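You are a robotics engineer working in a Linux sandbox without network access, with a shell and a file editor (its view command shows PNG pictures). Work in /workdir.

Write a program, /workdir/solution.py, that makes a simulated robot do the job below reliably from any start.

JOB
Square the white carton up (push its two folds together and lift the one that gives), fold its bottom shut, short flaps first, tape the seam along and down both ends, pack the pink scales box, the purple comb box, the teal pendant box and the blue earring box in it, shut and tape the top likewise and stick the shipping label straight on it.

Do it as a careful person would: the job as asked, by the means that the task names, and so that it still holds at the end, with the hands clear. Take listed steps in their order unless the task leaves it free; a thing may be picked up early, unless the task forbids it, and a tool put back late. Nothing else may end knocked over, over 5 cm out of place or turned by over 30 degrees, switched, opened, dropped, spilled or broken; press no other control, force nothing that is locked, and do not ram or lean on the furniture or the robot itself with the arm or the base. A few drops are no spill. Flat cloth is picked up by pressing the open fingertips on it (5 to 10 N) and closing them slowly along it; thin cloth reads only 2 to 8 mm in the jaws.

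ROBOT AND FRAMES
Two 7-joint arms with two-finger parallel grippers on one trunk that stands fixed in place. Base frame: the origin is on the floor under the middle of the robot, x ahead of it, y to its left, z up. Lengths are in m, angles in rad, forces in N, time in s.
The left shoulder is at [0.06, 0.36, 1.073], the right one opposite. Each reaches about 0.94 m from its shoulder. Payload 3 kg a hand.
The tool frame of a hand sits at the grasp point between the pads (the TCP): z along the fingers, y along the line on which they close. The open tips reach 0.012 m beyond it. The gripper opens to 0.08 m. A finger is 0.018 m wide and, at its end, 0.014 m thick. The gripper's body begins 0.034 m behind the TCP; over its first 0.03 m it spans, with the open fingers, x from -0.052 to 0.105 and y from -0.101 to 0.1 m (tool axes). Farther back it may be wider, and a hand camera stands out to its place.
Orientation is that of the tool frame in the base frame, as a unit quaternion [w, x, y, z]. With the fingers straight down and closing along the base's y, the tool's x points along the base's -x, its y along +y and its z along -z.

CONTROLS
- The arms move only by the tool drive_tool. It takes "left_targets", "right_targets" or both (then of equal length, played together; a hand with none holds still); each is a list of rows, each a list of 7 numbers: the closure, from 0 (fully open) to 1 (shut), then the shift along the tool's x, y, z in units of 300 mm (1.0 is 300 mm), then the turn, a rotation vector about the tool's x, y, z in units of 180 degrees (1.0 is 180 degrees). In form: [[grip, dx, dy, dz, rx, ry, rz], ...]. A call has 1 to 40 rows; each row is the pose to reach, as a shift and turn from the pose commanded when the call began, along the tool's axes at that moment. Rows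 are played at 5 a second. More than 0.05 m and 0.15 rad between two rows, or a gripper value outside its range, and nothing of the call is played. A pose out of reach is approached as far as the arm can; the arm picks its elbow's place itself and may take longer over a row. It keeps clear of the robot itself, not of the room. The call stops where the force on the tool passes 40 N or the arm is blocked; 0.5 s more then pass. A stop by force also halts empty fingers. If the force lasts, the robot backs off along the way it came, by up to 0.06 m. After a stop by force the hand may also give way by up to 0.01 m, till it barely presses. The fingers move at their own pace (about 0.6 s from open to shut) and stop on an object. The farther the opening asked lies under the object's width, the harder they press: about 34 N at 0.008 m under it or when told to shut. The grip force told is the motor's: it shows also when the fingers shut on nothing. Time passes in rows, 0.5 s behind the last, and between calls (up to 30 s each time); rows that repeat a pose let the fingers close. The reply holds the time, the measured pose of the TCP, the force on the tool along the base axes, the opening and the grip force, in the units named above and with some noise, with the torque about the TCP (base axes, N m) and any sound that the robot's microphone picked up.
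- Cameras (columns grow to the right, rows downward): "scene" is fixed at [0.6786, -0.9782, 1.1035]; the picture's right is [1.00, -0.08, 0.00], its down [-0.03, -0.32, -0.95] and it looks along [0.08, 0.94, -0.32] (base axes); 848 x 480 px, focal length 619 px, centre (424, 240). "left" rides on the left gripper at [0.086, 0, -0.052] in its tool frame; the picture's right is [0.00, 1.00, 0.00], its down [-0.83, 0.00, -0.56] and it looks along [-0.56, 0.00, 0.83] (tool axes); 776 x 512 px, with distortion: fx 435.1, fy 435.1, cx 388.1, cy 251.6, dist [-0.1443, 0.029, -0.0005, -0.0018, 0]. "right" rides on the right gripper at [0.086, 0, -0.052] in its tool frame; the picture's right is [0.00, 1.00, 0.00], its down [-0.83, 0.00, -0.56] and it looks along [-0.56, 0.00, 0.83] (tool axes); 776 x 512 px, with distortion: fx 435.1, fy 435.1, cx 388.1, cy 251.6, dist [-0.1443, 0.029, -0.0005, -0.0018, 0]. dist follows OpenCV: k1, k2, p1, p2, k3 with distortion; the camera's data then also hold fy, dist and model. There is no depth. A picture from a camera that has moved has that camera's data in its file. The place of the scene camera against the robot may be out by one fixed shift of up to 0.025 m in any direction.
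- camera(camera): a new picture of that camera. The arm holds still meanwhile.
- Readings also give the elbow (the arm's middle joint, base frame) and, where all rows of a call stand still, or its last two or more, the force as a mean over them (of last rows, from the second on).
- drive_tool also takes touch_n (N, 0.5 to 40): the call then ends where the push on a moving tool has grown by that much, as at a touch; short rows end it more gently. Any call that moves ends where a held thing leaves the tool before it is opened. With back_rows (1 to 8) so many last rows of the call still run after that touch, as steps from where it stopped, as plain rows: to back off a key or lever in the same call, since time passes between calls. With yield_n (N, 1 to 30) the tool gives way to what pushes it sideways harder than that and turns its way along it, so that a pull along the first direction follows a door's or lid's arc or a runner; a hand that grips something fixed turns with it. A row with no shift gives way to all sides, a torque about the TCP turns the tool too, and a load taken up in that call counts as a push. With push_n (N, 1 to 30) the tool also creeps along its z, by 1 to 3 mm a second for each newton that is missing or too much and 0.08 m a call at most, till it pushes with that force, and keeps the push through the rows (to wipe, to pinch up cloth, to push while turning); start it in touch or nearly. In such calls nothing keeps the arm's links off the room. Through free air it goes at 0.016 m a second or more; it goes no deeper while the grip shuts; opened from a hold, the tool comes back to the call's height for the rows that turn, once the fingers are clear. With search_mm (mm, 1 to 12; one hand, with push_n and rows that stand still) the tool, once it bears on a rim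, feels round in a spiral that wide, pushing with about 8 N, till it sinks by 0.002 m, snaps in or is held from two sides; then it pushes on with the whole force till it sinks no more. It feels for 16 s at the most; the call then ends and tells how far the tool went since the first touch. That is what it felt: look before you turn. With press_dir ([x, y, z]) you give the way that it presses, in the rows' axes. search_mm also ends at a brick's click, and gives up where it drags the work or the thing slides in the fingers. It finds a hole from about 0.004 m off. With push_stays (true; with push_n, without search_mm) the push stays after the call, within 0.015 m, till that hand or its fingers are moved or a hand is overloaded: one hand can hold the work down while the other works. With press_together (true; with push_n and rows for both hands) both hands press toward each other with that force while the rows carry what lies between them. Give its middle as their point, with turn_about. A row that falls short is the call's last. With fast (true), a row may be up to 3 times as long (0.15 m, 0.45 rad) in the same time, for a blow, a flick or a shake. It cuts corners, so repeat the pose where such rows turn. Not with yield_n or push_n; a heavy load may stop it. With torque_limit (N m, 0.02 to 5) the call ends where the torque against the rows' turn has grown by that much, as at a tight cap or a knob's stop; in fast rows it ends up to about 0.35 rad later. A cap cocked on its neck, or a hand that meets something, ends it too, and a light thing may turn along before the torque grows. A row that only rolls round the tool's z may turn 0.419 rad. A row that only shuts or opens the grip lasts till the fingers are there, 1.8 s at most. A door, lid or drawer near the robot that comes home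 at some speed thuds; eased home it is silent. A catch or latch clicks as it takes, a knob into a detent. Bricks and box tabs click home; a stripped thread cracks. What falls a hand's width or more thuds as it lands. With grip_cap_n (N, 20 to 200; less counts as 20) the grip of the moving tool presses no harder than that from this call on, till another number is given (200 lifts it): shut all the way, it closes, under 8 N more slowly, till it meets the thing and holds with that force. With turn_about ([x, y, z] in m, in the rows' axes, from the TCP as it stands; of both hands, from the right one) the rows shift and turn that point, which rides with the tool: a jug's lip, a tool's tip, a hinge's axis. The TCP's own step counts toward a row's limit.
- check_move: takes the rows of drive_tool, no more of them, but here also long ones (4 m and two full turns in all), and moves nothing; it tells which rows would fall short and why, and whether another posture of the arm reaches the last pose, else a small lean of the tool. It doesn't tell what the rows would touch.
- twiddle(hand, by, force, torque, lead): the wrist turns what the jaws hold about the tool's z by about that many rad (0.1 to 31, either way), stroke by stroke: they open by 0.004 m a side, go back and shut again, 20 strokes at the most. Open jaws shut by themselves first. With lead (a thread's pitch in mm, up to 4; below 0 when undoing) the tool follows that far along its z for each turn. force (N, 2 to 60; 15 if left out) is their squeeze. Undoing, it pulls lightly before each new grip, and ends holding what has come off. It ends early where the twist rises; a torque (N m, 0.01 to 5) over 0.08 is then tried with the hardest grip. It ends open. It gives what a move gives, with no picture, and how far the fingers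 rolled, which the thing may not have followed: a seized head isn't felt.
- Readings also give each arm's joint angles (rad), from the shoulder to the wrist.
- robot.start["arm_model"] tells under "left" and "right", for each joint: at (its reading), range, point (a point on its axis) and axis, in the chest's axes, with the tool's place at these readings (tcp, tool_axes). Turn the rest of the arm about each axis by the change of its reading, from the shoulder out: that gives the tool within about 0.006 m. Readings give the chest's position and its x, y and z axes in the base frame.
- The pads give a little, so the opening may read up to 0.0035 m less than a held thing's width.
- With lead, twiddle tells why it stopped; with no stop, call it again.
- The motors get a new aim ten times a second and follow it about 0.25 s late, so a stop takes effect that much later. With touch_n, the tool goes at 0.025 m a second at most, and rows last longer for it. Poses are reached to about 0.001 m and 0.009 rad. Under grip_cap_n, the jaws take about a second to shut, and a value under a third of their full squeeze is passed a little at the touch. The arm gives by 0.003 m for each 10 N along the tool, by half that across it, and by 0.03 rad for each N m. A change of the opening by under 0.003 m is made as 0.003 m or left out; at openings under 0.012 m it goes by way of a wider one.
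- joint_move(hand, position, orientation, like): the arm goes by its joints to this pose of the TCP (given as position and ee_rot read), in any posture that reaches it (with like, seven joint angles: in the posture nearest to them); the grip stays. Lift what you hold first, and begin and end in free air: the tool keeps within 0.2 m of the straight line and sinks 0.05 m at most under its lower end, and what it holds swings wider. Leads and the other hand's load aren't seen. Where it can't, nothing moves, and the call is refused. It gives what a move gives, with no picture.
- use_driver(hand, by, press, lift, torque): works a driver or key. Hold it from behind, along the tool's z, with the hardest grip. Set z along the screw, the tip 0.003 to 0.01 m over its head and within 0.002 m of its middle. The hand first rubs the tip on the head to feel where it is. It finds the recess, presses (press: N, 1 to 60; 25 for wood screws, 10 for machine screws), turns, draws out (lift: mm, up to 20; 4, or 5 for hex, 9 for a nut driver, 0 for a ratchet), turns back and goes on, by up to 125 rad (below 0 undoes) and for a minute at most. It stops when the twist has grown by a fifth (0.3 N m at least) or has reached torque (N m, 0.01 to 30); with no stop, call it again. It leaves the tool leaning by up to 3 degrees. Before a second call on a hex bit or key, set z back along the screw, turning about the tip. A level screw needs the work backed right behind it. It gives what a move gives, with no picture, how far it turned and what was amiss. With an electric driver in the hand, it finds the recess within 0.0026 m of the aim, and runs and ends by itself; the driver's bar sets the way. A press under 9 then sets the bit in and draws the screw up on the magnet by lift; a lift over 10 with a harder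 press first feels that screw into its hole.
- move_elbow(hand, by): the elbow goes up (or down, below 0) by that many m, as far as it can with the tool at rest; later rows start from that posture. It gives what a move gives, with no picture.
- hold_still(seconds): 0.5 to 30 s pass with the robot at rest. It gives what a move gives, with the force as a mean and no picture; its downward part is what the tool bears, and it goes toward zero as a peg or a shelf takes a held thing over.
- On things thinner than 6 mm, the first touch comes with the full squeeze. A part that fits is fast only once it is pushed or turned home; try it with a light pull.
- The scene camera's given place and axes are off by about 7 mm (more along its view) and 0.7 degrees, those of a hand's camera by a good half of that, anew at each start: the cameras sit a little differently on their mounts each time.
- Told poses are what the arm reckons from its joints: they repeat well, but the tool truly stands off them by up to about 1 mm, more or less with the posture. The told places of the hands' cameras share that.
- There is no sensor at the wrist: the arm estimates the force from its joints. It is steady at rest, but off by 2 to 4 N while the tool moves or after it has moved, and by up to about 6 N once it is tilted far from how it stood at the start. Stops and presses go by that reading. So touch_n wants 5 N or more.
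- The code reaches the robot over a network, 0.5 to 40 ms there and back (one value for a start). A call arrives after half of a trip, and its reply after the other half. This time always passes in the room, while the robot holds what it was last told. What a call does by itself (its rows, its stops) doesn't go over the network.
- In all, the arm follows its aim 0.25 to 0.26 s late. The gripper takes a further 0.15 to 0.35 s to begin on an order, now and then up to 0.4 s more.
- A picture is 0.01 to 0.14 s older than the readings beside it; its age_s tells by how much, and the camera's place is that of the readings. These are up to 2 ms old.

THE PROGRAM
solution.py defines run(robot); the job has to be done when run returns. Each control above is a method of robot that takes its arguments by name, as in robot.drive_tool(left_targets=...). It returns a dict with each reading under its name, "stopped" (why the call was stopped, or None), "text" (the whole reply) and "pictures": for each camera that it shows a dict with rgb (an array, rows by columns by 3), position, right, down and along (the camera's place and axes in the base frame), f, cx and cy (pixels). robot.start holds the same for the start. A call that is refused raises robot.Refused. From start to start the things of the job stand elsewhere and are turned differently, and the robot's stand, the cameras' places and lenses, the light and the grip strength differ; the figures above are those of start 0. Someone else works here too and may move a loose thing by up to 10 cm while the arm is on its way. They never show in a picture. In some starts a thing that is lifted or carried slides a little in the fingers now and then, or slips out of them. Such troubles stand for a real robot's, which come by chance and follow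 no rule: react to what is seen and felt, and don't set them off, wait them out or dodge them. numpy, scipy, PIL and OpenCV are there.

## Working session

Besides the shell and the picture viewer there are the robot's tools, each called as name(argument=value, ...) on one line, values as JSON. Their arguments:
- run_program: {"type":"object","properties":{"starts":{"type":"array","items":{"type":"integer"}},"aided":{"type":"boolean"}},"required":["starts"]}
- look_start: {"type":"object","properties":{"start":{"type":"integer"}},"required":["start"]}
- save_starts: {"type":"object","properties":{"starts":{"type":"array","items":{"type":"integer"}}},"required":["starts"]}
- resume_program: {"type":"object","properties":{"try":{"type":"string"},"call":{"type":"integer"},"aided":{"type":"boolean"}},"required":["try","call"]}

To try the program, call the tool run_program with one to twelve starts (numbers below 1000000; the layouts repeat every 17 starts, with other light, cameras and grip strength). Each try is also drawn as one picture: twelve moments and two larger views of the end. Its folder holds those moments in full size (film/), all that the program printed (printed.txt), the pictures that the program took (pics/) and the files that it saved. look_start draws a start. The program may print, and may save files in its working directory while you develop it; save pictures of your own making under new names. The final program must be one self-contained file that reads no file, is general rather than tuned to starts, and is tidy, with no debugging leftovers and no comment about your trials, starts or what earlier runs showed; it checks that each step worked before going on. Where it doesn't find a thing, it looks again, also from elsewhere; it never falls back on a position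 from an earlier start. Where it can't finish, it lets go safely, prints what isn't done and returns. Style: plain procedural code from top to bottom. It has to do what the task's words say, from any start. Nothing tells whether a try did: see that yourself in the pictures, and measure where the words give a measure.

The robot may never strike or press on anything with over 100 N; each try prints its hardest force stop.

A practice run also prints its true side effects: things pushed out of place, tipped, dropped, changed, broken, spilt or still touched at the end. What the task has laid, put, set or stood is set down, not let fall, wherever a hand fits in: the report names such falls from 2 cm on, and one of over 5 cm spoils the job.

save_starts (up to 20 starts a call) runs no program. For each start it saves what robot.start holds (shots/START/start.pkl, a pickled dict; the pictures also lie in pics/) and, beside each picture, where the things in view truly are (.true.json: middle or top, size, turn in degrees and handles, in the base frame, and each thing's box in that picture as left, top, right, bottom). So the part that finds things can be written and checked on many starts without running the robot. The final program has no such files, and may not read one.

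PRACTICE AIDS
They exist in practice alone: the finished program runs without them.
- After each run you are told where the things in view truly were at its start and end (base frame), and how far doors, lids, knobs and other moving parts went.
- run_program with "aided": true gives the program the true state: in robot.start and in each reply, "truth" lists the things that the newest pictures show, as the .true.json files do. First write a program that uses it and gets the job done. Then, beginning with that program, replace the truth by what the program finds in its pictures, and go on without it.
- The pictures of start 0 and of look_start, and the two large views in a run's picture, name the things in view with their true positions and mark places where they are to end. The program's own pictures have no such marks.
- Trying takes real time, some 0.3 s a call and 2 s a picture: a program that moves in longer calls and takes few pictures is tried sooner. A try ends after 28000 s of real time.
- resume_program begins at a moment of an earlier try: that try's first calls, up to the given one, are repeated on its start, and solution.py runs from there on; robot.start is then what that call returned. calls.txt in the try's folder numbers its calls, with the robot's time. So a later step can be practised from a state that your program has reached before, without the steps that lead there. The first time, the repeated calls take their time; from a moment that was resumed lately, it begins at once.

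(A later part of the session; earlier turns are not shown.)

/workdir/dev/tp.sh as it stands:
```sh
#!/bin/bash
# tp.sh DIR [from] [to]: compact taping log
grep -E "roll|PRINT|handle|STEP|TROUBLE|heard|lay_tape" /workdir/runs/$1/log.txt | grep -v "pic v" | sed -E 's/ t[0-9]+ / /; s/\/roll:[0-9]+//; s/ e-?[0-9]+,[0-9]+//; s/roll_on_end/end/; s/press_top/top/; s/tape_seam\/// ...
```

View /workdir/dev/m.jpg

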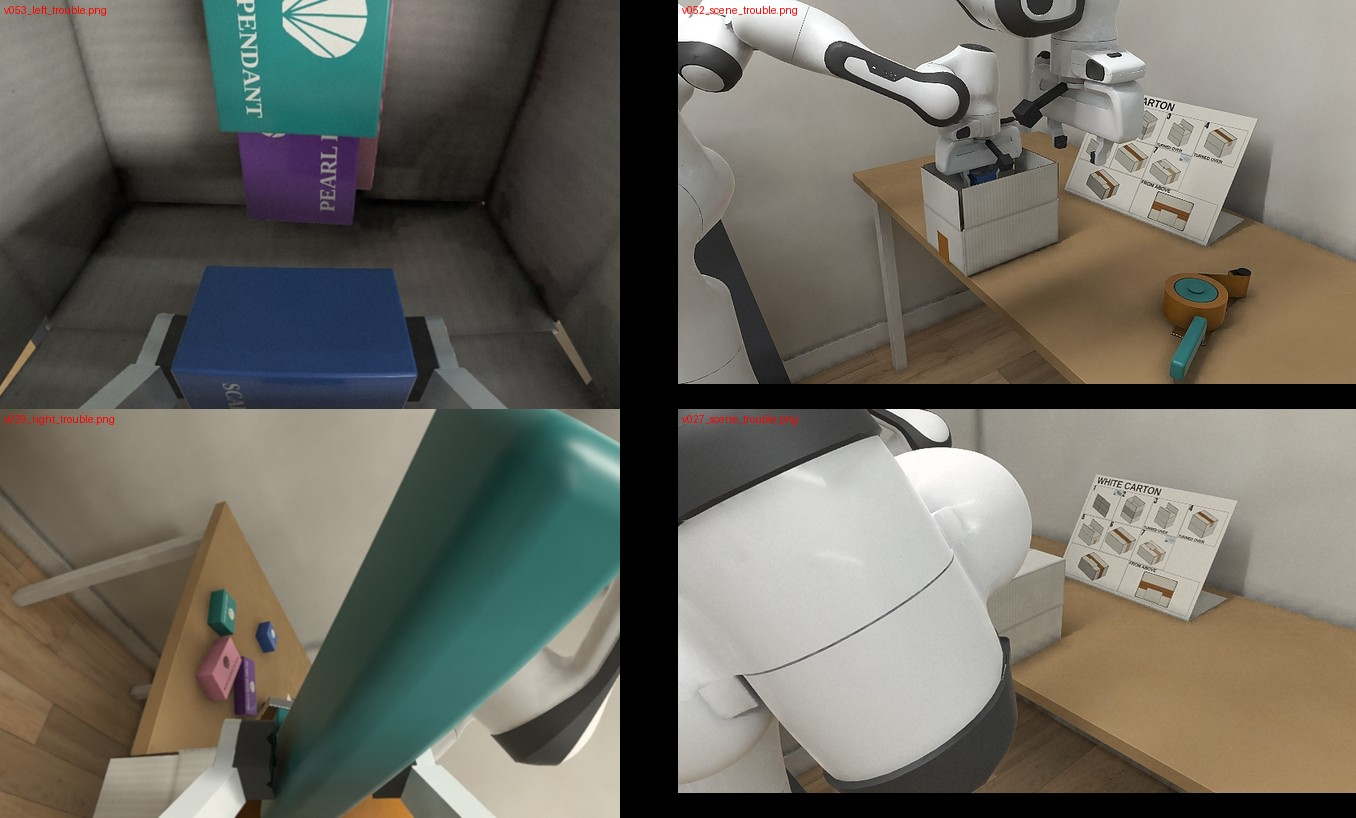

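```bash
cd /workdir && echo "snaps outside the cut:"; for d in runs/08[2-5]_*; do grep -H "snap" $d/log.txt | grep -v "r\[[34][0-9][0-9], -1[0-9][0-9], \(10[0-5]\|9[0-9]\)[0-9]\]" | sed -E 's/runs.//; s/.log.txt//; s/ e-?[0-9]+,[0-9]+//' | cut -c1-150; done; echo "withdraw x:"; grep -h "withdraw_gun:10[0-9]* r\[[34]" runs/08[2-5]_*/log.txt | sed -E 's/.*r\[([0-9]+),.*/\1/' | sort -n | tr '\n' ' '; echo; n=$(grep -B3 "PRINT Laying" runs/085_start41/log.txt | grep -E "^[0-9]+ " | tail -1 | cut -d' ' -f1); dev/tp.sh 085_start41 $((n-28)) $((n+3)); grep -h "out of reach" runs/085_start37/calls.txt | head -2 | cut -c1-600; ls runs/085_start37
```

```text
snaps outside the cut:
082_start1:396 t843 return_gun/withdraw_gun:1025 r[724, -435, 963] F[-3, 0, -6] T0.19 w22.2 heard: snap, rip, snap
082_start10:442 t919 return_gun/withdraw_gun:1025 r[723, -436, 965] F[-2, -2, -5] T0.26 w22.1 heard: snap
082_start3:210 t452 return_gun/withdraw_gun:1025 r[723, -435, 962] F[0, 1, -3] T-0.12 w22.1 heard: rip, snap
082_start4:164 t343 return_gun/withdraw_gun:1025 r[723, -436, 963] F[2, -2, -5] T0.05 w22.1 heard: rip, snap
082_start4:357 t738 roll_on_end/roll:1037 r[829, -142, 991] F[8, -3, -6] T-0.92 w26.2 heard: snap, rip
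083_start11:435 t881 return_gun/withdraw_gun:1030 r[724, -435, 964] F[0, -1, -6] T-0.02 w22.0 heard: rip, snap
083_start14:410 t865 return_gun/withdraw_gun:1030 r[722, -435, 965] F[0, 1, -4] T-0.02 w22.2 heard: snap
084_start25:362 t776 roll_on_end/roll:1052 r[829, -148, 993] F[4, 2, -4] T-0.79 w23.9 heard: snap, rip
084_start8:369 t776 roll_on_end/roll:1052 r[828, -145, 993] F[5, 1, -5] T-0.49 w24.4 heard: snap, rip
085_start20:374 t787 roll_on_end/roll:1056 r[831, -141, 992] F[0, 1, -2] T-0.85 w23.8 heard: snap, rip
085_start37:165 t346 press_top/roll:1056 r[560, -147, 1123] F[2, 1, 2] T-0.33 w22.1 heard: snap, rip
085_start39:377 t812 return_gun/withdraw_gun:1044 r[724, -435, 966] F[2, 0, -5] T0.24 w22.0 heard: snap
withdraw x:
342 344 344 345 345 346 346 370 370 370 372 372 373 375 379 383 385 385 385 388 391 392 392 393 394 394 395 397 397 397 397 397 398 398 398 398 398 398 399 399 399 400 400 400 401 404 412 
113 lay_tape r[844,-133,1063] F[3,0,-3] T-0.03 w22.0
114 lay_tape/settle:177 r[844,-132,1064] F[3,-1,-3] T0.02 w22.0
115 end r[836,-132,1064] F[4,0,-4] T0.00 w22.0
116 end r[834,-132,1065] F[4,0,-4] T-0.02 w22.0
117 end r[832,-132,1065] F[4,0,-2] T-0.49 w22.0
118 end r[832,-132,1065] F[5,0,-2] T-0.59 w22.0
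119 end r[833,-132,1065] F[7,0,-1] T-0.58 w22.2
120 end r[834,-133,1065] F[7,-1,-2] T-0.71 w22.7
121 end r[832,-133,1065] F[7,0,-2] T-0.64 w23.1
122 end r[833,-133,1066] F[7,-1,-2] T-0.72 w23.7
123 end r[833,-133,1065] F[8,0,-3] T-0.74 w24.2
124 end r[833,-133,1065] F[8,0,-2] T-0.70 w24.6
125 end r[833,-133,1066] F[8,1,-1] T-0.87 w25.2
126 end r[833,-132,1077] F[9,0,-4] T-0.82 w25.4
127 end r[833,-132,1089] F[8,0,-2] T-0.83 w25.7
128 end r[833,-132,1101] F[9,0,-3] T-0.95 w25.7
129 end r[834,-133,1113] F[7,0,-2] T-0.87 w26.0
PRINT Laying the gun down,because the tape does not take on the carton's end.
   handle [ -2.   0. -17.] 0.136 plate 14 [-48.  18.   7.]
   handle [ -3.   0. -15.] 0.199 plate 12 [-49.  18.  17.]
   handle [ -3.   0. -13.] 0.212 plate 16 [-48.  18.  16.]
calls.txt
ck.pkl
film
film.png
log.txt
pics
printed.txt
solution.py
v001_scene_step1.json
v001_scene_step1.png
v002_left_hover.json
v002_left_hover.png
v003_left_locate.json
v003_left_locate.png
v004_left_locate_flat.json
v004_left_locate_flat.png
v005_right_locate_flat.json
v005_right_locate_flat.png
v006_left_locate_flat.json
v006_left_locate_flat.png
v007_right_locate_flat.json
v007_right_locate_flat.png
v008_left_press_folds.json
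v008_left_press_folds.png
v009_right_press_folds.json
v009_right_press_folds.png
v010_left_locate_carton.json
v010_left_locate_carton.png
v011_right_locate_carton.json
v011_right_locate_carton.png
v012_scene_step2.json
v012_scene_step2.png
v013_left_locate_carton.json
v013_left_locate_carton.png
v014_right_locate_carton.json
v014_right_locate_carton.png
v015_scene_step3.json
v015_scene_step3.png
v016_left_locate_carton.json
v016_left_locate_carton.png
v017_right_locate_carton.json
v017_right_locate_carton.png
v018_left_locate_carton.json
v018_left_locate_carton.png
v019_right_locate_carton.json
v019_right_locate_carton.png
v020_right_locate.json
v020_right_locate.png
v021_right_hover.json
v021_right_hover.png
v022_right_hover.json
v022_right_hover.png
v023_right_see_handle.json
v023_right_see_handle.png
v024_right_see_handle.json
v024_right_see_handle.png
v025_right_see_handle.json
v025_right_see_handle.png
v026_right_see_grasp.json
v026_right_see_grasp.png
v027_scene_trouble.json
v027_scene_trouble.png
v028_left_trouble.json
v028_left_trouble.png
v029_right_trouble.json
v029_right_trouble.png
```

```bash
cd /workdir; wc -l src/*.py; cat src/a_geo.py src/b_move.py
```

```text
   89 src/a_geo.py
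  123 src/b_move.py
  158 src/c_vis.py
  152 src/d_things.py
  182 src/e_boxes.py
  236 src/f_carton.py
  293 src/g_tape.py
   40 src/h_run.py
 1273 total
"""Squares a flat carton up, shuts and tapes its bottom, packs four boxes, shuts and tapes its top and labels it.

Lengths are in m and forces in N; angles are in degrees unless said otherwise. Poses are 4 x 4 matrices.
"""
import cv2
import numpy as np
from scipy.ndimage import map_coordinates
from scipy.optimize import minimize
from scipy.spatial.transform import Rotation

X, Y, Z = np.eye(3)
inv = np.linalg.inv
norm = np.linalg.norm


class Trouble(Exception):
    """A step did not go as it should."""


class Slipped(Trouble):
    """What a hand held has left its fingers."""


# ---------------------------------------------------------------- geometry

def unit(v):
    return np.asarray(v, float) / norm(v)


def rot(axis, degrees):
    return Rotation.from_rotvec(unit(axis) * np.radians(degrees)).as_matrix()


def pose(p, R=np.eye(3)):
    T = np.eye(4)
    T[:3, :3], T[:3, 3] = R, p
    return T


def placed(x, y, z, yaw=0.0):
    return pose([x, y, z], rot(Z, yaw))


def raised(T, height):
    return pose(height * Z) @ T


def at_height(T, height):
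    return raised(T, height - T[2, 3])


def yaw_of(T):
    return np.degrees(np.arctan2(T[1, 0], T[0, 0]))


def apply(T, points):
    return np.asarray(points, float) @ T[:3, :3].T + T[:3, 3]


def between(A, B, share):
    turn = Rotation.from_matrix(A[:3, :3].T @ B[:3, :3]).as_rotvec()
    return pose(A[:3, 3] + share * (B[:3, 3] - A[:3, 3]), A[:3, :3] @ Rotation.from_rotvec(share * turn).as_matrix())


def close(A, B, distance, angle):
    turn = Rotation.from_matrix(A[:3, :3].T @ B[:3, :3]).magnitude()
    return norm(A[:3, 3] - B[:3, 3]) < distance and np.degrees(turn) < angle


def axes(yaw=0.0, lean=0.0):
    """Tool axes: fingers down and camera toward the robot, turned by yaw, the fingers leant to the camera's side."""
    return rot(Z, yaw) @ rot(Y, 180 + lean)


def tips(point, R, spot=(0, 0, 0.012)):
    """The tool pose with axes R that puts a spot of the fingers (in tool axes) on a point."""
    return pose(np.asarray(point) - R @ spot, R)


def to_numbers(T):
    """A tool pose as place, tilt from straight down and yaw (rad). Straight lines in these never wind the wrist up."""
    tilt = np.cross(-Z, T[:3, 2])
    tilt *= np.arccos(np.clip(-T[2, 2], -1, 1)) / max(norm(tilt), 1e-9)
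    yaw = np.radians(yaw_of(Rotation.from_rotvec(-tilt).as_matrix() @ T[:3, :3] @ axes()))
    return np.r_[T[:3, 3], tilt[:2], (yaw + 3.6) % (2 * np.pi) - 3.6]


def to_pose(numbers):
    return pose(numbers[:3], Rotation.from_rotvec([*numbers[3:5], 0]).as_matrix() @ axes(np.degrees(numbers[5])))


# ---------------------------------------------------------------- moving

HANDS = ("left", "right")
SIDE = {"left": 1, "right": -1}
ELBOW_IN = [0.95, 0.75, -1.05, 1.9, 1.4, 1.6, 1.2]  # the left arm's joint angles (rad) with the elbow turned inward
latest = {}  # the robot, and the newest of its readings
aims = {}  # the pose last asked of each hand
jaws = {}  # the opening last asked of each hand
sounds = []  # what the microphone has picked up


def ask(control, **arguments):
    try:
        latest.update(getattr(latest["robot"], control)(**arguments))
    except latest["robot"].Refused as refusal:
        raise Trouble(f"the robot refused a move: {refusal}") from None
    for line in latest["text"].splitlines():
        if line.startswith("heard"):
            sounds.extend(line.replace(",", " ").split()[1:])


def tool(hand):
    w, x, y, z = latest[hand + "_ee_rot"]
    return pose(latest[hand + "_position"], Rotation.from_quat([x, y, z, w]).as_matrix())


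def force(hand):
    return np.array(latest[hand + "_contact_force"])


def width(hand):
    return latest[hand + "_grip_width"]


def row(hand, T):
    change = inv(aims[hand]) @ T
    turn = Rotation.from_matrix(change[:3, :3]).as_rotvec()
    return np.r_[1 - jaws[hand] / 0.08, change[:3, 3] / 0.3, turn / np.pi].tolist()


def drive(paths, **options):
    """Plays one list of poses for each hand. Returns True if it ended at a touch that was asked for."""
    for first in range(0, max(map(len, paths.values())), 40):
        part = {hand: path[first:first + 40] for hand, path in paths.items()}
        ask("drive_tool", **{hand + "_targets": [row(hand, T) for T in path] for hand, path in part.items()}, **options)
        stop, short = latest["stopped"], "out of reach" in latest["text"]
        for hand, path in part.items():
            aims[hand] = tool(hand) if stop or short else path[-1]
        if stop and "as much as was asked" in latest["text"]:
            return True
        if stop and "left the tool" in stop:
            raise Slipped("a held thing slipped out of the fingers")
        if stop or (short and not all(close(aims[hand], path[-1], 0.015, 4) for hand, path in part.items())):
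            raise Trouble(f"the arm stopped: {stop or 'a pose is out of reach'}")
    return False


def move(left=None, right=None, step=0.04, turn=0.13, rest=0, **options):
    """Takes the hands through a pose or a list of poses, by at most step (m) and turn (rad) a row."""
    goals = {hand: [to_numbers(T) for T in [aims[hand], *np.reshape(goal, (-1, 4, 4))]]
             for hand, goal in zip(HANDS, (left, right)) if goal is not None}
    paths = {hand: [] for hand in goals}
    for k in range(1, max(map(len, goals.values()))):
        legs = {hand: (way[min(k, len(way)) - 1], way[min(k, len(way) - 1)]) for hand, way in goals.items()}
        rows = max(max(norm((b - a)[:3]) / step, (norm((b - a)[3:5]) + abs(b - a)[5]) / turn) for a, b in legs.values())
        for hand, (a, b) in legs.items():
            paths[hand] += [to_pose(q) for q in np.linspace(a, b, int(rows + 1.999) + (rows < 0.001))[1:]]
    return drive({hand: path + path[-1:] * rest for hand, path in paths.items()}, **options)


def move_both(pairs, **options):
    return move([pair[0] for pair in pairs], [pair[1] for pair in pairs], **options)


def grip(left=None, right=None, **options):
    openings = {hand: opening for hand, opening in zip(HANDS, (left, right)) if opening is not None}
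    jaws.update(openings)
    drive({hand: [aims[hand]] for hand in openings}, **options)


def settle(hand):
    """In free air, takes out what the arm's aim has drifted by at stops."""
    goal = aims[hand]
    if not close(goal, tool(hand), 0.0012, 0.6):
        aims[hand] = tool(hand)
        move(**{hand: goal}, rest=1)


def tuck_elbow(goal):
    """Takes the left hand high above a goal in a posture that keeps the elbow inward, off the room's wall."""
    if latest["left_elbow"][1] < 0.3 and close(aims["left"], goal, 0.25, 45):
        return
    move(left=at_height(aims["left"], max(1.08, aims["left"][2, 3])))
    T = at_height(goal, 1.08)
    x, y, z, w = Rotation.from_matrix(T[:3, :3]).as_quat()
    for _ in range(4):
        try:
            ask("joint_move", hand="left", position=T[:3, 3].tolist(), orientation=[w, x, y, z], like=ELBOW_IN)
            aims["left"] = tool("left")
            return
        except Trouble:  # there is no way from here, so part of it is gone by the tool
            move(left=between(aims["left"], T, 0.3))


def travel(height, **goals):
    """Takes hands up to a height, across and down to their goals in free air."""
    move(**{hand: [at_height(T, max(height, T[2, 3])) for T in (aims[hand], goal)] + [goal]
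            for hand, goal in goals.items()}, rest=1)
    for hand in goals:
        settle(hand)


def park(*hands):
    """Lifts hands clear of everything and takes them to their own side."""
    for hand in hands:
        travel(1.08, **{hand: pose([0.58, 0.35 * SIDE[hand] - 0.13, 1.08], axes())})


def reachable(hand, T):
    shoulder = latest["chest position"] + np.array([0.06, 0.36 * SIDE[hand], 0])
    return norm(apply(T, [0, 0, -0.21]) - shoulder) < 0.795
```

```bash
cd /workdir; cat src/e_boxes.py
```

```text
# ---------------------------------------------------------------- the boxes

WORK = placed(0.645, -0.138, 0)  # where the erect carton stands: both hands reach all round it
CARRY = 0.98  # a height at which a held box passes over the open flaps

# The hand fits into the carton only across its middle, 0.028 m to one side, so the boxes are stacked there. For each:
# that side, where its middle goes across the carton, how high its bottom is, and how far above that it is held.
STACK = {"pink": (1, 0, 0.004, 0.023), "purple": (1, 0, 0.036, 0.016),
         "teal": (-1, -0.036, 0.06, 0.016), "blue": (1, 0.036, 0.06, 0.016)}


def box_grasp(name, B, blocks, room=0.006):
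    """The grasp with the most room for the left hand on a box at B, or None. The wrist keeps off the open flaps."""
    side, across, _, hold = STACK[name]
    best = None
    for yaw in yaw_of(B) + np.arange(-360, 361, 180):
        T = tips([*B[:2, 3], TABLE + hold], axes(yaw), (0.028 - side * across, 0, 0))
        if -170 < yaw < 70 and T[1, 3] > WORK[1, 3] + 0.23 and reachable("left", T) and reachable("left", at_height(T, CARRY)):
            free = min(gap(hand_points(T, BOXES[name][1] + 0.016), blocks), 0.02 - abs(yaw - 60 * side) * 1e-5)
            if free > room:
                best, room = T, free
    return best


def drag_path(name, keep_out, to_grasp):
    """Tool poses that slide a box under two fingertips out of keep_out and, if asked, to where it can be grasped."""
    B, blocks, outline = things[name], others(name), cloud(solids[name])
    x, y, z = B[:3, 3]
    length, _, height = BOXES[name]

    def is_free(T):
        points = hand_points(T, 0.02)
        return (-170 < np.degrees(to_numbers(T)[5]) < 70 and reachable("left", T)
                and min(gap(points, blocks), points[:, 2].min() - TABLE) > 0.008)

    spots = [(tilt, tips(apply(B, [end * (length / 2 - 0.022), across, height / 2]), axes(yaw, lean) @ rot(X, tilt),
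                         (-0.009 * np.sign(lean), 0.024 * np.sign(tilt), 0.012)))
             for across in (0, -0.012, 0.012)
             for lean, tilt in ((0, 0), (-15, 0), (20, 0), (-30, 0), (0, -15), (0, 15), (-25, -15), (-25, 15), (40, 0))
             for end in (0, -1, 1) for yaw in (0, -30, 30, -60, 60, -90, -120, -150)]
    spots = [(tilt, T) for tilt, T in spots if is_free(T) and is_free(raised(T, 0.05))]
    shifts = np.arange(-0.2, 0.201, 0.02)
    changes = sorted(((dx, dy, turn) for dx in shifts for dy in shifts for turn in range(-60, 61, 30)),
                     key=lambda change: np.hypot(*change[:2]) + abs(change[2]) / 1500)
    room = min(0.005, gap(apply(B, outline), blocks) - 0.001)
    for dx, dy, turn in changes:
        goal = placed(x + dx, y + dy, z, yaw_of(B) + turn)
        if x + dx < min(x, 0.62) or y + dy > max(y, 0.32) or gap(apply(goal, outline), blocks + keep_out) < 0.012:
            continue
        slides = [between(B, goal, share) for share in np.linspace(0, 1, 9)]
        if all(gap(apply(T, outline), blocks) > room for T in slides) and (
                not to_grasp or box_grasp(name, goal, blocks + keep_out, 0.012) is not None):
            for tilt, spot in spots:  # a tilted hand bears with one finger, which cannot turn the box
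                path = [T @ inv(B) @ spot for T in slides]
                if not (tilt and turn) and all(map(is_free, path[::-1])):
                    return path
    return None


def next_drag(name, keep_out, to_grasp):
    """The box to slide, and its path: the given box if it can go, else the nearest one that can make way for it."""
    for wanted in sorted({True, to_grasp}, reverse=True):
        path = drag_path(name, keep_out, wanted)
        if path:
            return name, path
    for size in (1, 0.7):
        around = [(pose(things[name][:3, 3]), size * np.array([-0.11, -0.2, -1]), size * np.array([0.11, 0.16, 0.005]))]
        for other in sorted(set(BOXES) & set(things) - {name}, key=lambda other: norm((things[other] - things[name])[:2, 3])):
            path = gap(apply(things[other], cloud(solids[other])), around) < 0 and drag_path(other, keep_out + around, False)
            if path:
                return other, path
    raise Trouble(f"there is no room to take the {name} box")


def hover(name, hand, T, height):
    """Goes to T and looks again. True if the thing is still about where it was."""
    before = things[name]
    travel(height, **{hand: T})
    if see(name, [look(hand)]) and close(before, things[name], 0.02, 20):
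        return close(before, things[name], 0.008, 8)
    move(**{hand: at_height(T, height)})
    locate(name, hand, height)
    return False


def drag_box(name, path):
    before = things[name]
    grip(left=0.02)
    if not hover(name, "left", raised(path[0], 0.04), CARRY):
        return
    path = [pose(things[name][:3, 3] - before[:3, 3]) @ T for T in path]
    move(left=raised(path[0], 0.01), step=0.01, touch_n=6)
    if move(left=raised(path[0], -0.006), step=0.002, touch_n=5):
        height = aims["left"][2, 3] - 0.0025
        move(left=[at_height(T, height) for T in path], step=0.008, turn=0.06, rest=1)
        things[name] = path[-1] @ inv(path[0]) @ things[name]
    move(left=raised(aims["left"], 0.05))
    locate(name, "left")


def clear_boxes(keep_out):
    """Slides the boxes out of the given blocks."""
    for _ in range(12):
        gaps = {name: gap(apply(things[name], cloud(solids[name])), keep_out) for name in BOXES}
        name = min(gaps, key=gaps.get)
        if gaps[name] > 0:
            return
        drag_box(*next_drag(name, keep_out, False))
    raise Trouble("the boxes are in the carton's way")


def pick_box(name):
    view = locate(name, "left")
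    for other in set(BOXES) & set(things) - {name}:
        see(other, [view])
    for _ in range(10):
        grasp = box_grasp(name, things[name], others(name))
        if grasp is None:
            drag_box(*next_drag(name, [], True))
            continue
        before = things[name]
        grip(left=BOXES[name][1] + 0.016)
        if not hover(name, "left", raised(grasp, 0.045), CARRY):
            continue
        grasp = things[name] @ inv(before) @ grasp
        move(left=raised(grasp, 0.035))
        if not move(left=grasp, step=0.004, rest=1, touch_n=6):
            grip(left=0, grip_cap_n=20)
            if abs(width("left") - BOXES[name][1]) < 0.007:
                return
            grip(left=0.07)
        locate(name, "left")
    raise Trouble(f"the {name} box could not be grasped")


def stow_box(name):
    """Carries the held box into the carton and sets it on the stack. Down on the floor, a tilt keeps the wrist clear."""
    side, _, bottom, hold = STACK[name]
    tilt = 7 if bottom < 0.01 else 0
    K, R = at_height(things["carton"], TABLE), rot(Y, tilt) @ axes(side * 90)
    travel(CARRY, left=at_height(K @ pose(0.028 * Y, R), CARRY))
    for _ in range(4):
        place = K @ pose([-0.001 * tilt, side * 0.028, bottom + hold + 0.0004 * tilt], R)
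        move(left=at_height(place, CARRY - 0.02), rest=1)
        if not move(left=raised(place, 0.012), step=0.005, touch_n=9) or aims["left"][2, 3] < TABLE + 0.11:
            break
        # The camera is the first part to come down on a flap's edge; the hand's back meets the other flap later.
        K = K @ pose(0.005 * (-side if aims["left"][2, 3] > TABLE + 0.148 else side) * Y)
    else:
        raise Trouble("the hand does not fit into the carton")
    if aims["left"][2, 3] < place[2, 3] + 0.014:
        move(left=at_height(place, TABLE + 0.028), step=0.002, touch_n=5)
    grip(left=BOXES[name][1] + 0.012)
    move(left=at_height(place, CARRY - 0.02), step=0.02)


def in_carton(name):
    """Looks into the open carton from above for a box's colour."""
    K = things["carton"]
    travel(CARRY - 0.02, left=at_height(K, CARRY) @ pose([0, 0, 0], axes(90 * STACK[name][0])))
    spots = apply(K, cloud([([-0.11, -0.075, 0], [0.11, 0.075, 0])], 0.005))
    return np.nansum(sample(look("left"), name, spots) > 0.5) > 30


def pack_boxes():
    true_up("open")
    park("right")
    for name in BOXES:
        for _ in range(6):
            try:
                pick_box(name)
                stow_box(name)
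            except Slipped:
                grip(left=BOXES[name][1] + 0.012)
            things[name] = placed(*aims["left"][:2, 3], TABLE + BOXES[name][2] / 2)
            if in_carton(name):
                break
        else:
            raise Trouble(f"the {name} box could not be packed")
        del things[name]
```

```bash
cd /workdir; cat src/g_tape.py
```

```text
# ---------------------------------------------------------------- taping

GRIP = pose([-0.047, -0.0165, 0], axes(0, -7))  # the right tool in the gun's frame; the camera backs the handle
ROLLER = pose([0.1425, -0.0515, 0])
END = 0.1235  # from the carton's middle to an end wall


def see_handle():
    """The line of the gripped handle as a frame in the tool's, judged by how wide it looks, and where the gun's plate ends."""
    view = look("right")
    patches = cv2.connectedComponents(np.uint8(view["teal"] > 0.5))[1]
    widths = (patches == patches[250, 388]).sum(1)
    if not widths[0] or not patches[250, 388]:
        raise Trouble("the gun has slid in the fingers")
    plate = (view["yellow"][330:, 430:560] < cameras["right"]["yellow"] - 0.7).sum(1) > 5
    tail, front, edge = (CAMERA[:3, :3] @ [0, (v - view["cy"]) / view["fy"], 1] for v in (160, 330, 330 + np.argmax([*plate, True])))
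    tail, front = tail * view["f"] * 0.02 / np.median(widths[150:170]), front * view["f"] * 0.02 / np.median(widths[320:340])
    along = unit(front - tail)
    up = np.cross(along, Y)
    line = pose(CAMERA[:3, 3] + front - (CAMERA[:3, 3] + front) @ along * along, np.column_stack([along, Y, up]))
    return line, (CAMERA[:3, 3] + edge * (front @ up - 0.04) / (edge @ up)) @ along


def see_grasp():
    """The right tool's pose in the held gun's frame. The handle's tail comes into view once the gun has slid far forward."""
    view = look("right")
    patches = cv2.connectedComponents(np.uint8(view["teal"] > 0.5))[1]
    tail = np.argmax((patches == patches[380, 388]).any(1))
    ray = CAMERA[:3, :3] @ [0, (tail - view["cy"]) / view["fy"], 1]
    return pose((0.064 * ray[0] / ray[2] - 0.022) * X) @ GRIP if tail else GRIP


def take_gun():
    """Grasps the tape gun by its handle."""
    grip(right=0.05, grip_cap_n=200)
    locate("gun", "right")
    for _ in range(5):
        ahead = min(0.035, 0.88 - things["gun"][0, 3])
        if hover("gun", "right", raised(things["gun"] @ pose(ahead * X) @ GRIP, 0.12), 0.9):
            before = things["gun"]
            if not hover("gun", "right", raised(before @ GRIP, 0.055), 0.82):
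                continue
            things["gun"] = before
            if not move(right=before @ GRIP, step=0.005, rest=2, touch_n=8):
                grip(right=0)
                if abs(width("right") - 0.022) < 0.004:
                    return
                grip(right=0.05)
            locate("gun", "right")
    raise Trouble("the tape gun could not be grasped")


def put_gun_back(home):
    G = home @ see_grasp()
    move(right=[at_height(aims["right"], TABLE + 0.055), raised(G, 0.026)], step=0.02, turn=0.08, rest=2)
    move(right=raised(G, -0.004), step=0.002, touch_n=5)
    grip(right=0.05)
    things["gun"] = home
    move(right=raised(G, 0.2))


def tipped_up(pitch):
    """The gun's pose beside the carton, pitched nose down and just over the table."""
    G = pose([0.74, -0.48 + pitch / 2000, 0], rot(Z, -80 - pitch / 9) @ rot(Y, pitch))
    return raised(G, TABLE + 0.022 - apply(G, cloud(solids["gun"], 1))[:, 2].min())


def rolling(S, x, z, slant, y=0.0):
    """The gun's pose with its roller at a point of S, slanting back from upright."""
    return S @ pose([x, y, z], np.column_stack([-Z, X, -Y]) @ rot(Z, slant)) @ inv(ROLLER)


def on_both_flaps(S, z):
    return S @ tips([-0.07, 0, z], axes(0, -25), (0.009, 0, 0.012))


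def hold_flaps(S):
    grip(left=0.064)
    travel(S[2, 3] + 0.13, left=on_both_flaps(S, 0.09))
    move(left=on_both_flaps(S, 0.004), step=0.006)
    move(left=on_both_flaps(S, -0.003), step=0.002, rest=2)


def bring_gun(S):
    """Tips the grasped gun up and takes it behind the carton. Returns the tool's pose in the gun's frame."""
    grasped, plate_before = see_handle()
    move(right=raised(aims["right"], 0.025), step=0.01)
    for way in ([tipped_up(pitch) for pitch in range(0, 91, 10)],
                [rolling(S, END + 0.022, TABLE + 0.05 - S[2, 3], 4, y) for y in (-0.16, 0)]):
        move(right=way @ GRIP, step=0.02, turn=0.09, rest=2)
        line, plate = see_handle()
        if plate > min(plate_before, 0.018) + 0.011 or norm((line - grasped)[:3, 3]) > 0.014:
            raise Trouble("the gun has slid in the fingers")
    return GRIP @ grasped @ inv(line)


def withdraw_gun():
    """Takes the gun off the carton, out to its side and down flat."""
    if aims["right"][1, 3] > -0.35:
        T = aims["right"] @ pose(0.025 * X)
        move(right=T, step=0.01)
        move(right=[pose(-0.145 * Y) @ T, tipped_up(90) @ see_grasp()], step=0.03, turn=0.1)
    move(right=[tipped_up(pitch) for pitch in range(80, -1, -10)] @ see_grasp(), step=0.02, turn=0.09)


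def lay_tape(S, hold):
    """Rolls tape up the far end, along the seam and down the near end, and cuts it. S: the middle of the shut flaps."""
    def on_left_flap(y, z):
        return S @ tips([0, y, z], axes(-90, -35), (0.009, 0, 0.012))

    def roll(*points, twist=0, step=0.004):
        """Takes the roller through points (x, z, slant), with the hand twisted against the handle."""
        twisted = pose(hold[:3, 3], rot(Z, twist) @ hold[:3, :3])
        move(right=[rolling(S, *point) @ twisted for point in points], step=step, turn=0.06, rest=2)
        if abs(force("right")[0]) > 14:
            raise Trouble("the gun catches on the carton")

    def press_top(x, z, slant, free):
        """Lowers the roller till it presses. free is the upward force in free air. Returns its height then."""
        for z in np.arange(z, -0.004, -0.002):
            roll((x, z, slant))
            if force("right")[2] - free > 4.5:
                return z
        raise Trouble("the gun's roller does not meet the flaps")

    def roll_on_end(end, slant, heights):
        """Rolls along the far (1) or near (-1) end. The handle gives in the jaws, and holds better the more it is twisted."""
        def push():
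            return end * (free - latest["right_wrist_torque"][1]) / (heading(slant) @ [0.19, 0.035])

        free, twist = latest["right_wrist_torque"][1], 0
        for x in end * (END + np.arange(0.014, 0, -0.002)):
            roll((x, heights[0], slant))
            if push() > 1.5:
                break
        sounds.clear()
        for z in heights:
            for twist in np.arange(twist + 0.5, 32, 1.5):
                roll((x, z, slant), twist=-end * twist)
                if twist > 15 or push() > 4.3:
                    break
        if "rip" not in sounds:
            raise Trouble("the tape does not take on the carton's end")
        return x, -end * twist

    roll((END + 0.022, -0.05, -6), step=0.02)
    settle("right")
    held = width("right")
    x, _ = roll_on_end(1, -6, np.linspace(-0.05, -0.002, 5))
    roll((x + 0.004, 0, -6), (x + 0.004, 0.03, 4), (x - 0.024, 0.03, 15))
    free = force("right")[2]
    z = press_top(x - 0.024, 0.028, 15, free)
    hold, z = pose((0.008 - z) * X) @ hold, 0.008  # the height of the touch tells how far the gun has crept in the jaws
    roll((0.07, z, 15))
    if width("right") > held + 0.001:
        raise Trouble("the gun's roller hangs on the carton's edge")

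    move(left=[on_both_flaps(S, 0.02), pose([0, 0.16, 0.03]) @ on_both_flaps(S, 0.02)], step=0.02)
    grip(left=0.08)
    move(left=[on_left_flap(0.12, 0.06), on_left_flap(0.062, 0.01)])
    move(left=on_left_flap(0.062, -0.008), step=0.002, rest=2)
    for x, slant in ((0, 35), (-0.06, 42)):
        z = press_top(x, z, slant, free)
    roll((0.003 - END, z, 48))

    roll(*[(x - END, z, 56) for x, z in ((-0.003, 0.008), (-0.01, 0.006), (-0.016, 0), (-0.018, -0.016))])
    x, twist = roll_on_end(-1, 56, np.linspace(-0.016, -0.06, 5))
    sounds.clear()
    for slant in (45, 40, 36, 32, 28):
        roll((x, -0.06, slant), twist=twist, step=0.008)
        if "snap" in sounds:
            break


def seam_taped(S):
    """Looks from both ends whether tape runs all along the seam and down the ends."""
    views = []
    for hand, end, yaw in (("left", -1, 0), ("right", 1, 150)):
        travel(S[2, 3] + 0.15, **{hand: S @ pose([0.12 * end, 0, 0.11], axes(yaw))})
        views.append(look(hand))
        park(hand)
    seam = apply(S, cloud([([-0.11, -0.006, 0], [0.11, 0.006, 0])]))
    laps = [apply(S, cloud([([end * END, -0.006, -0.04], [end * END, 0.006, -0.01])])) for end in (-1, 1)]
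    tape = [np.fmax(*(sample(view, "brown", seam) for view in views)), *map(sample, views, ["brown"] * 2, laps)]
    return all(np.mean(part > 0.3) > 0.7 for part in tape)


def return_gun(home):
    """Lays the gun where it belongs. Where it has slipped from the fingers, finds it and takes it up again."""
    for _ in range(6):
        try:
            grip(right=0)
            if width("right") < 0.015:
                things["gun"] = placed(*(aims["right"] @ inv(GRIP))[:2, 3], TABLE + 0.029)
                grip(right=0.05)
                move(right=aims["right"] @ pose(-0.05 * Z))
                park("left", "right")
                locate("gun", "right", 1.08)
                take_gun()
            if aims["right"][2, 2] > -0.9:
                withdraw_gun()
            return put_gun_back(home)
        except Trouble as trouble:
            print(f"The tape gun is not back yet, because {trouble}.")
    raise Trouble("the tape gun could not be laid back")


def tape_seam(stage):
    shape_carton(stage, things["carton"])
    S, home = raised(true_up(stage), 0.0535), None
    for _ in range(8):
        hold_flaps(S)
        take_gun()
        home = things["gun"] if home is None else home
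        try:
            lay_tape(S, bring_gun(S))
        except Trouble as trouble:
            print(f"Laying the gun down, because {trouble}.")
        return_gun(home)
        park("left")
        S = raised(true_up(stage), 0.0535)
        if seam_taped(S):
            return
    raise Trouble("the seam could not be taped")


# ---------------------------------------------------------------- the label

def pinching(L, ahead, z, pitch):
    """The left tool's pose with the jaws one above the other, pointing along L's x and pitch degrees down."""
    return L @ tips([ahead, 0, z], rot(Y, pitch - 90) @ axes(-90))


def peel_label():
    """Pinches the end of the label that overhangs the feeder and lifts the label off."""
    for _ in range(5):
        grip(left=0.04, grip_cap_n=200)
        locate("label", "left")
        if not hover("label", "left", things["label"] @ pose([-0.05, 0, 0.09], axes(0, -25)), 0.93):
            continue
        E = things["label"] @ pose(-0.057 * X)
        travel(0.93, left=pinching(E, -0.04, 0.12, 45))
        move(left=pinching(E, -0.015, 0.03, 45), rest=1)
        move(left=pinching(E, 0.016, 0, 45), step=0.004, rest=2, touch_n=8)
        grip(left=0.02)
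        move(left=pinching(E, 0.021, 0.017, 45), step=0.004, rest=2)
        grip(left=0)
        move(left=[pinching(E, ahead, z, 45) for ahead, z in ((0.025, 0.035), (0.033, 0.06), (0.033, 0.14))], step=0.008, rest=2)
        if np.nanmean(sample(look("left"), "paper", apply(E, cloud([([0.04, -0.03, 0], [0.07, 0.03, 0])])))) < 0.4:
            return
    raise Trouble("the label does not come off the feeder")


def label_stuck(L):
    """Looks from above for the label's print at L."""
    travel(1.0, left=L @ pose([-0.03, 0, 0.12], axes()))
    light = sample(look("left"), "light", apply(L, cloud([([-0.055, -0.03, 0], [0.055, 0.03, 0])], 0.001)))
    return np.mean(light < np.nanmedian(light) - 0.3) > 0.03


def stick_label():
    shape_carton("shut", things["carton"])
    L = locate_carton() @ pose([0, 0.0445, 0.0535])

    def thumb(x, y, z):
        return L @ tips([x, y, z], axes(-90, 55), (-0.009, 0, 0.012))

    peel_label()
    move(left=pinching(L, 0.012, 0.11, 55), step=0.02, rest=3)
    settle("left")
    move(left=[pinching(L, ahead, z, 55) for ahead, z in ((0.012, 0.087), (0.005, 0.075), (-0.006, 0.06), (-0.018, 0.045),
                                                         (-0.027, 0.03), (-0.031, 0.02))], step=0.005, rest=2)
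    grip(right=0.05)
    move(right=thumb(0.07, -0.15, 0.1))
    move(right=thumb(0.07, -0.005, 0.02), step=0.02, rest=2)
    move(right=thumb(0.07, -0.005, -0.005), step=0.003, rest=2)
    grip(left=0.012)
    move(left=[pinching(L, ahead, z, 55) for ahead, z in ((-0.04, 0.018), (-0.06, 0.018), (-0.07, 0.02), (-0.09, 0.06))], step=0.003)
    move(left=pose([0, 0.25, 0.08]) @ aims["left"])
    move(right=thumb(0.07, -0.005, 0.02), step=0.01)
    grip(right=0.024)
    for x in (0.019, -0.019):
        move(right=thumb(x, -0.005, 0.02), step=0.01)
        move(right=thumb(x, -0.005, -0.005), step=0.003, rest=3)
        move(right=thumb(x, -0.005, 0.02), step=0.01)
    move(right=thumb(0, -0.25, 0.12))
    park("right")
    stuck = label_stuck(L)
    park("left")
    if not stuck:
        raise Trouble("the label is not on the carton")
```

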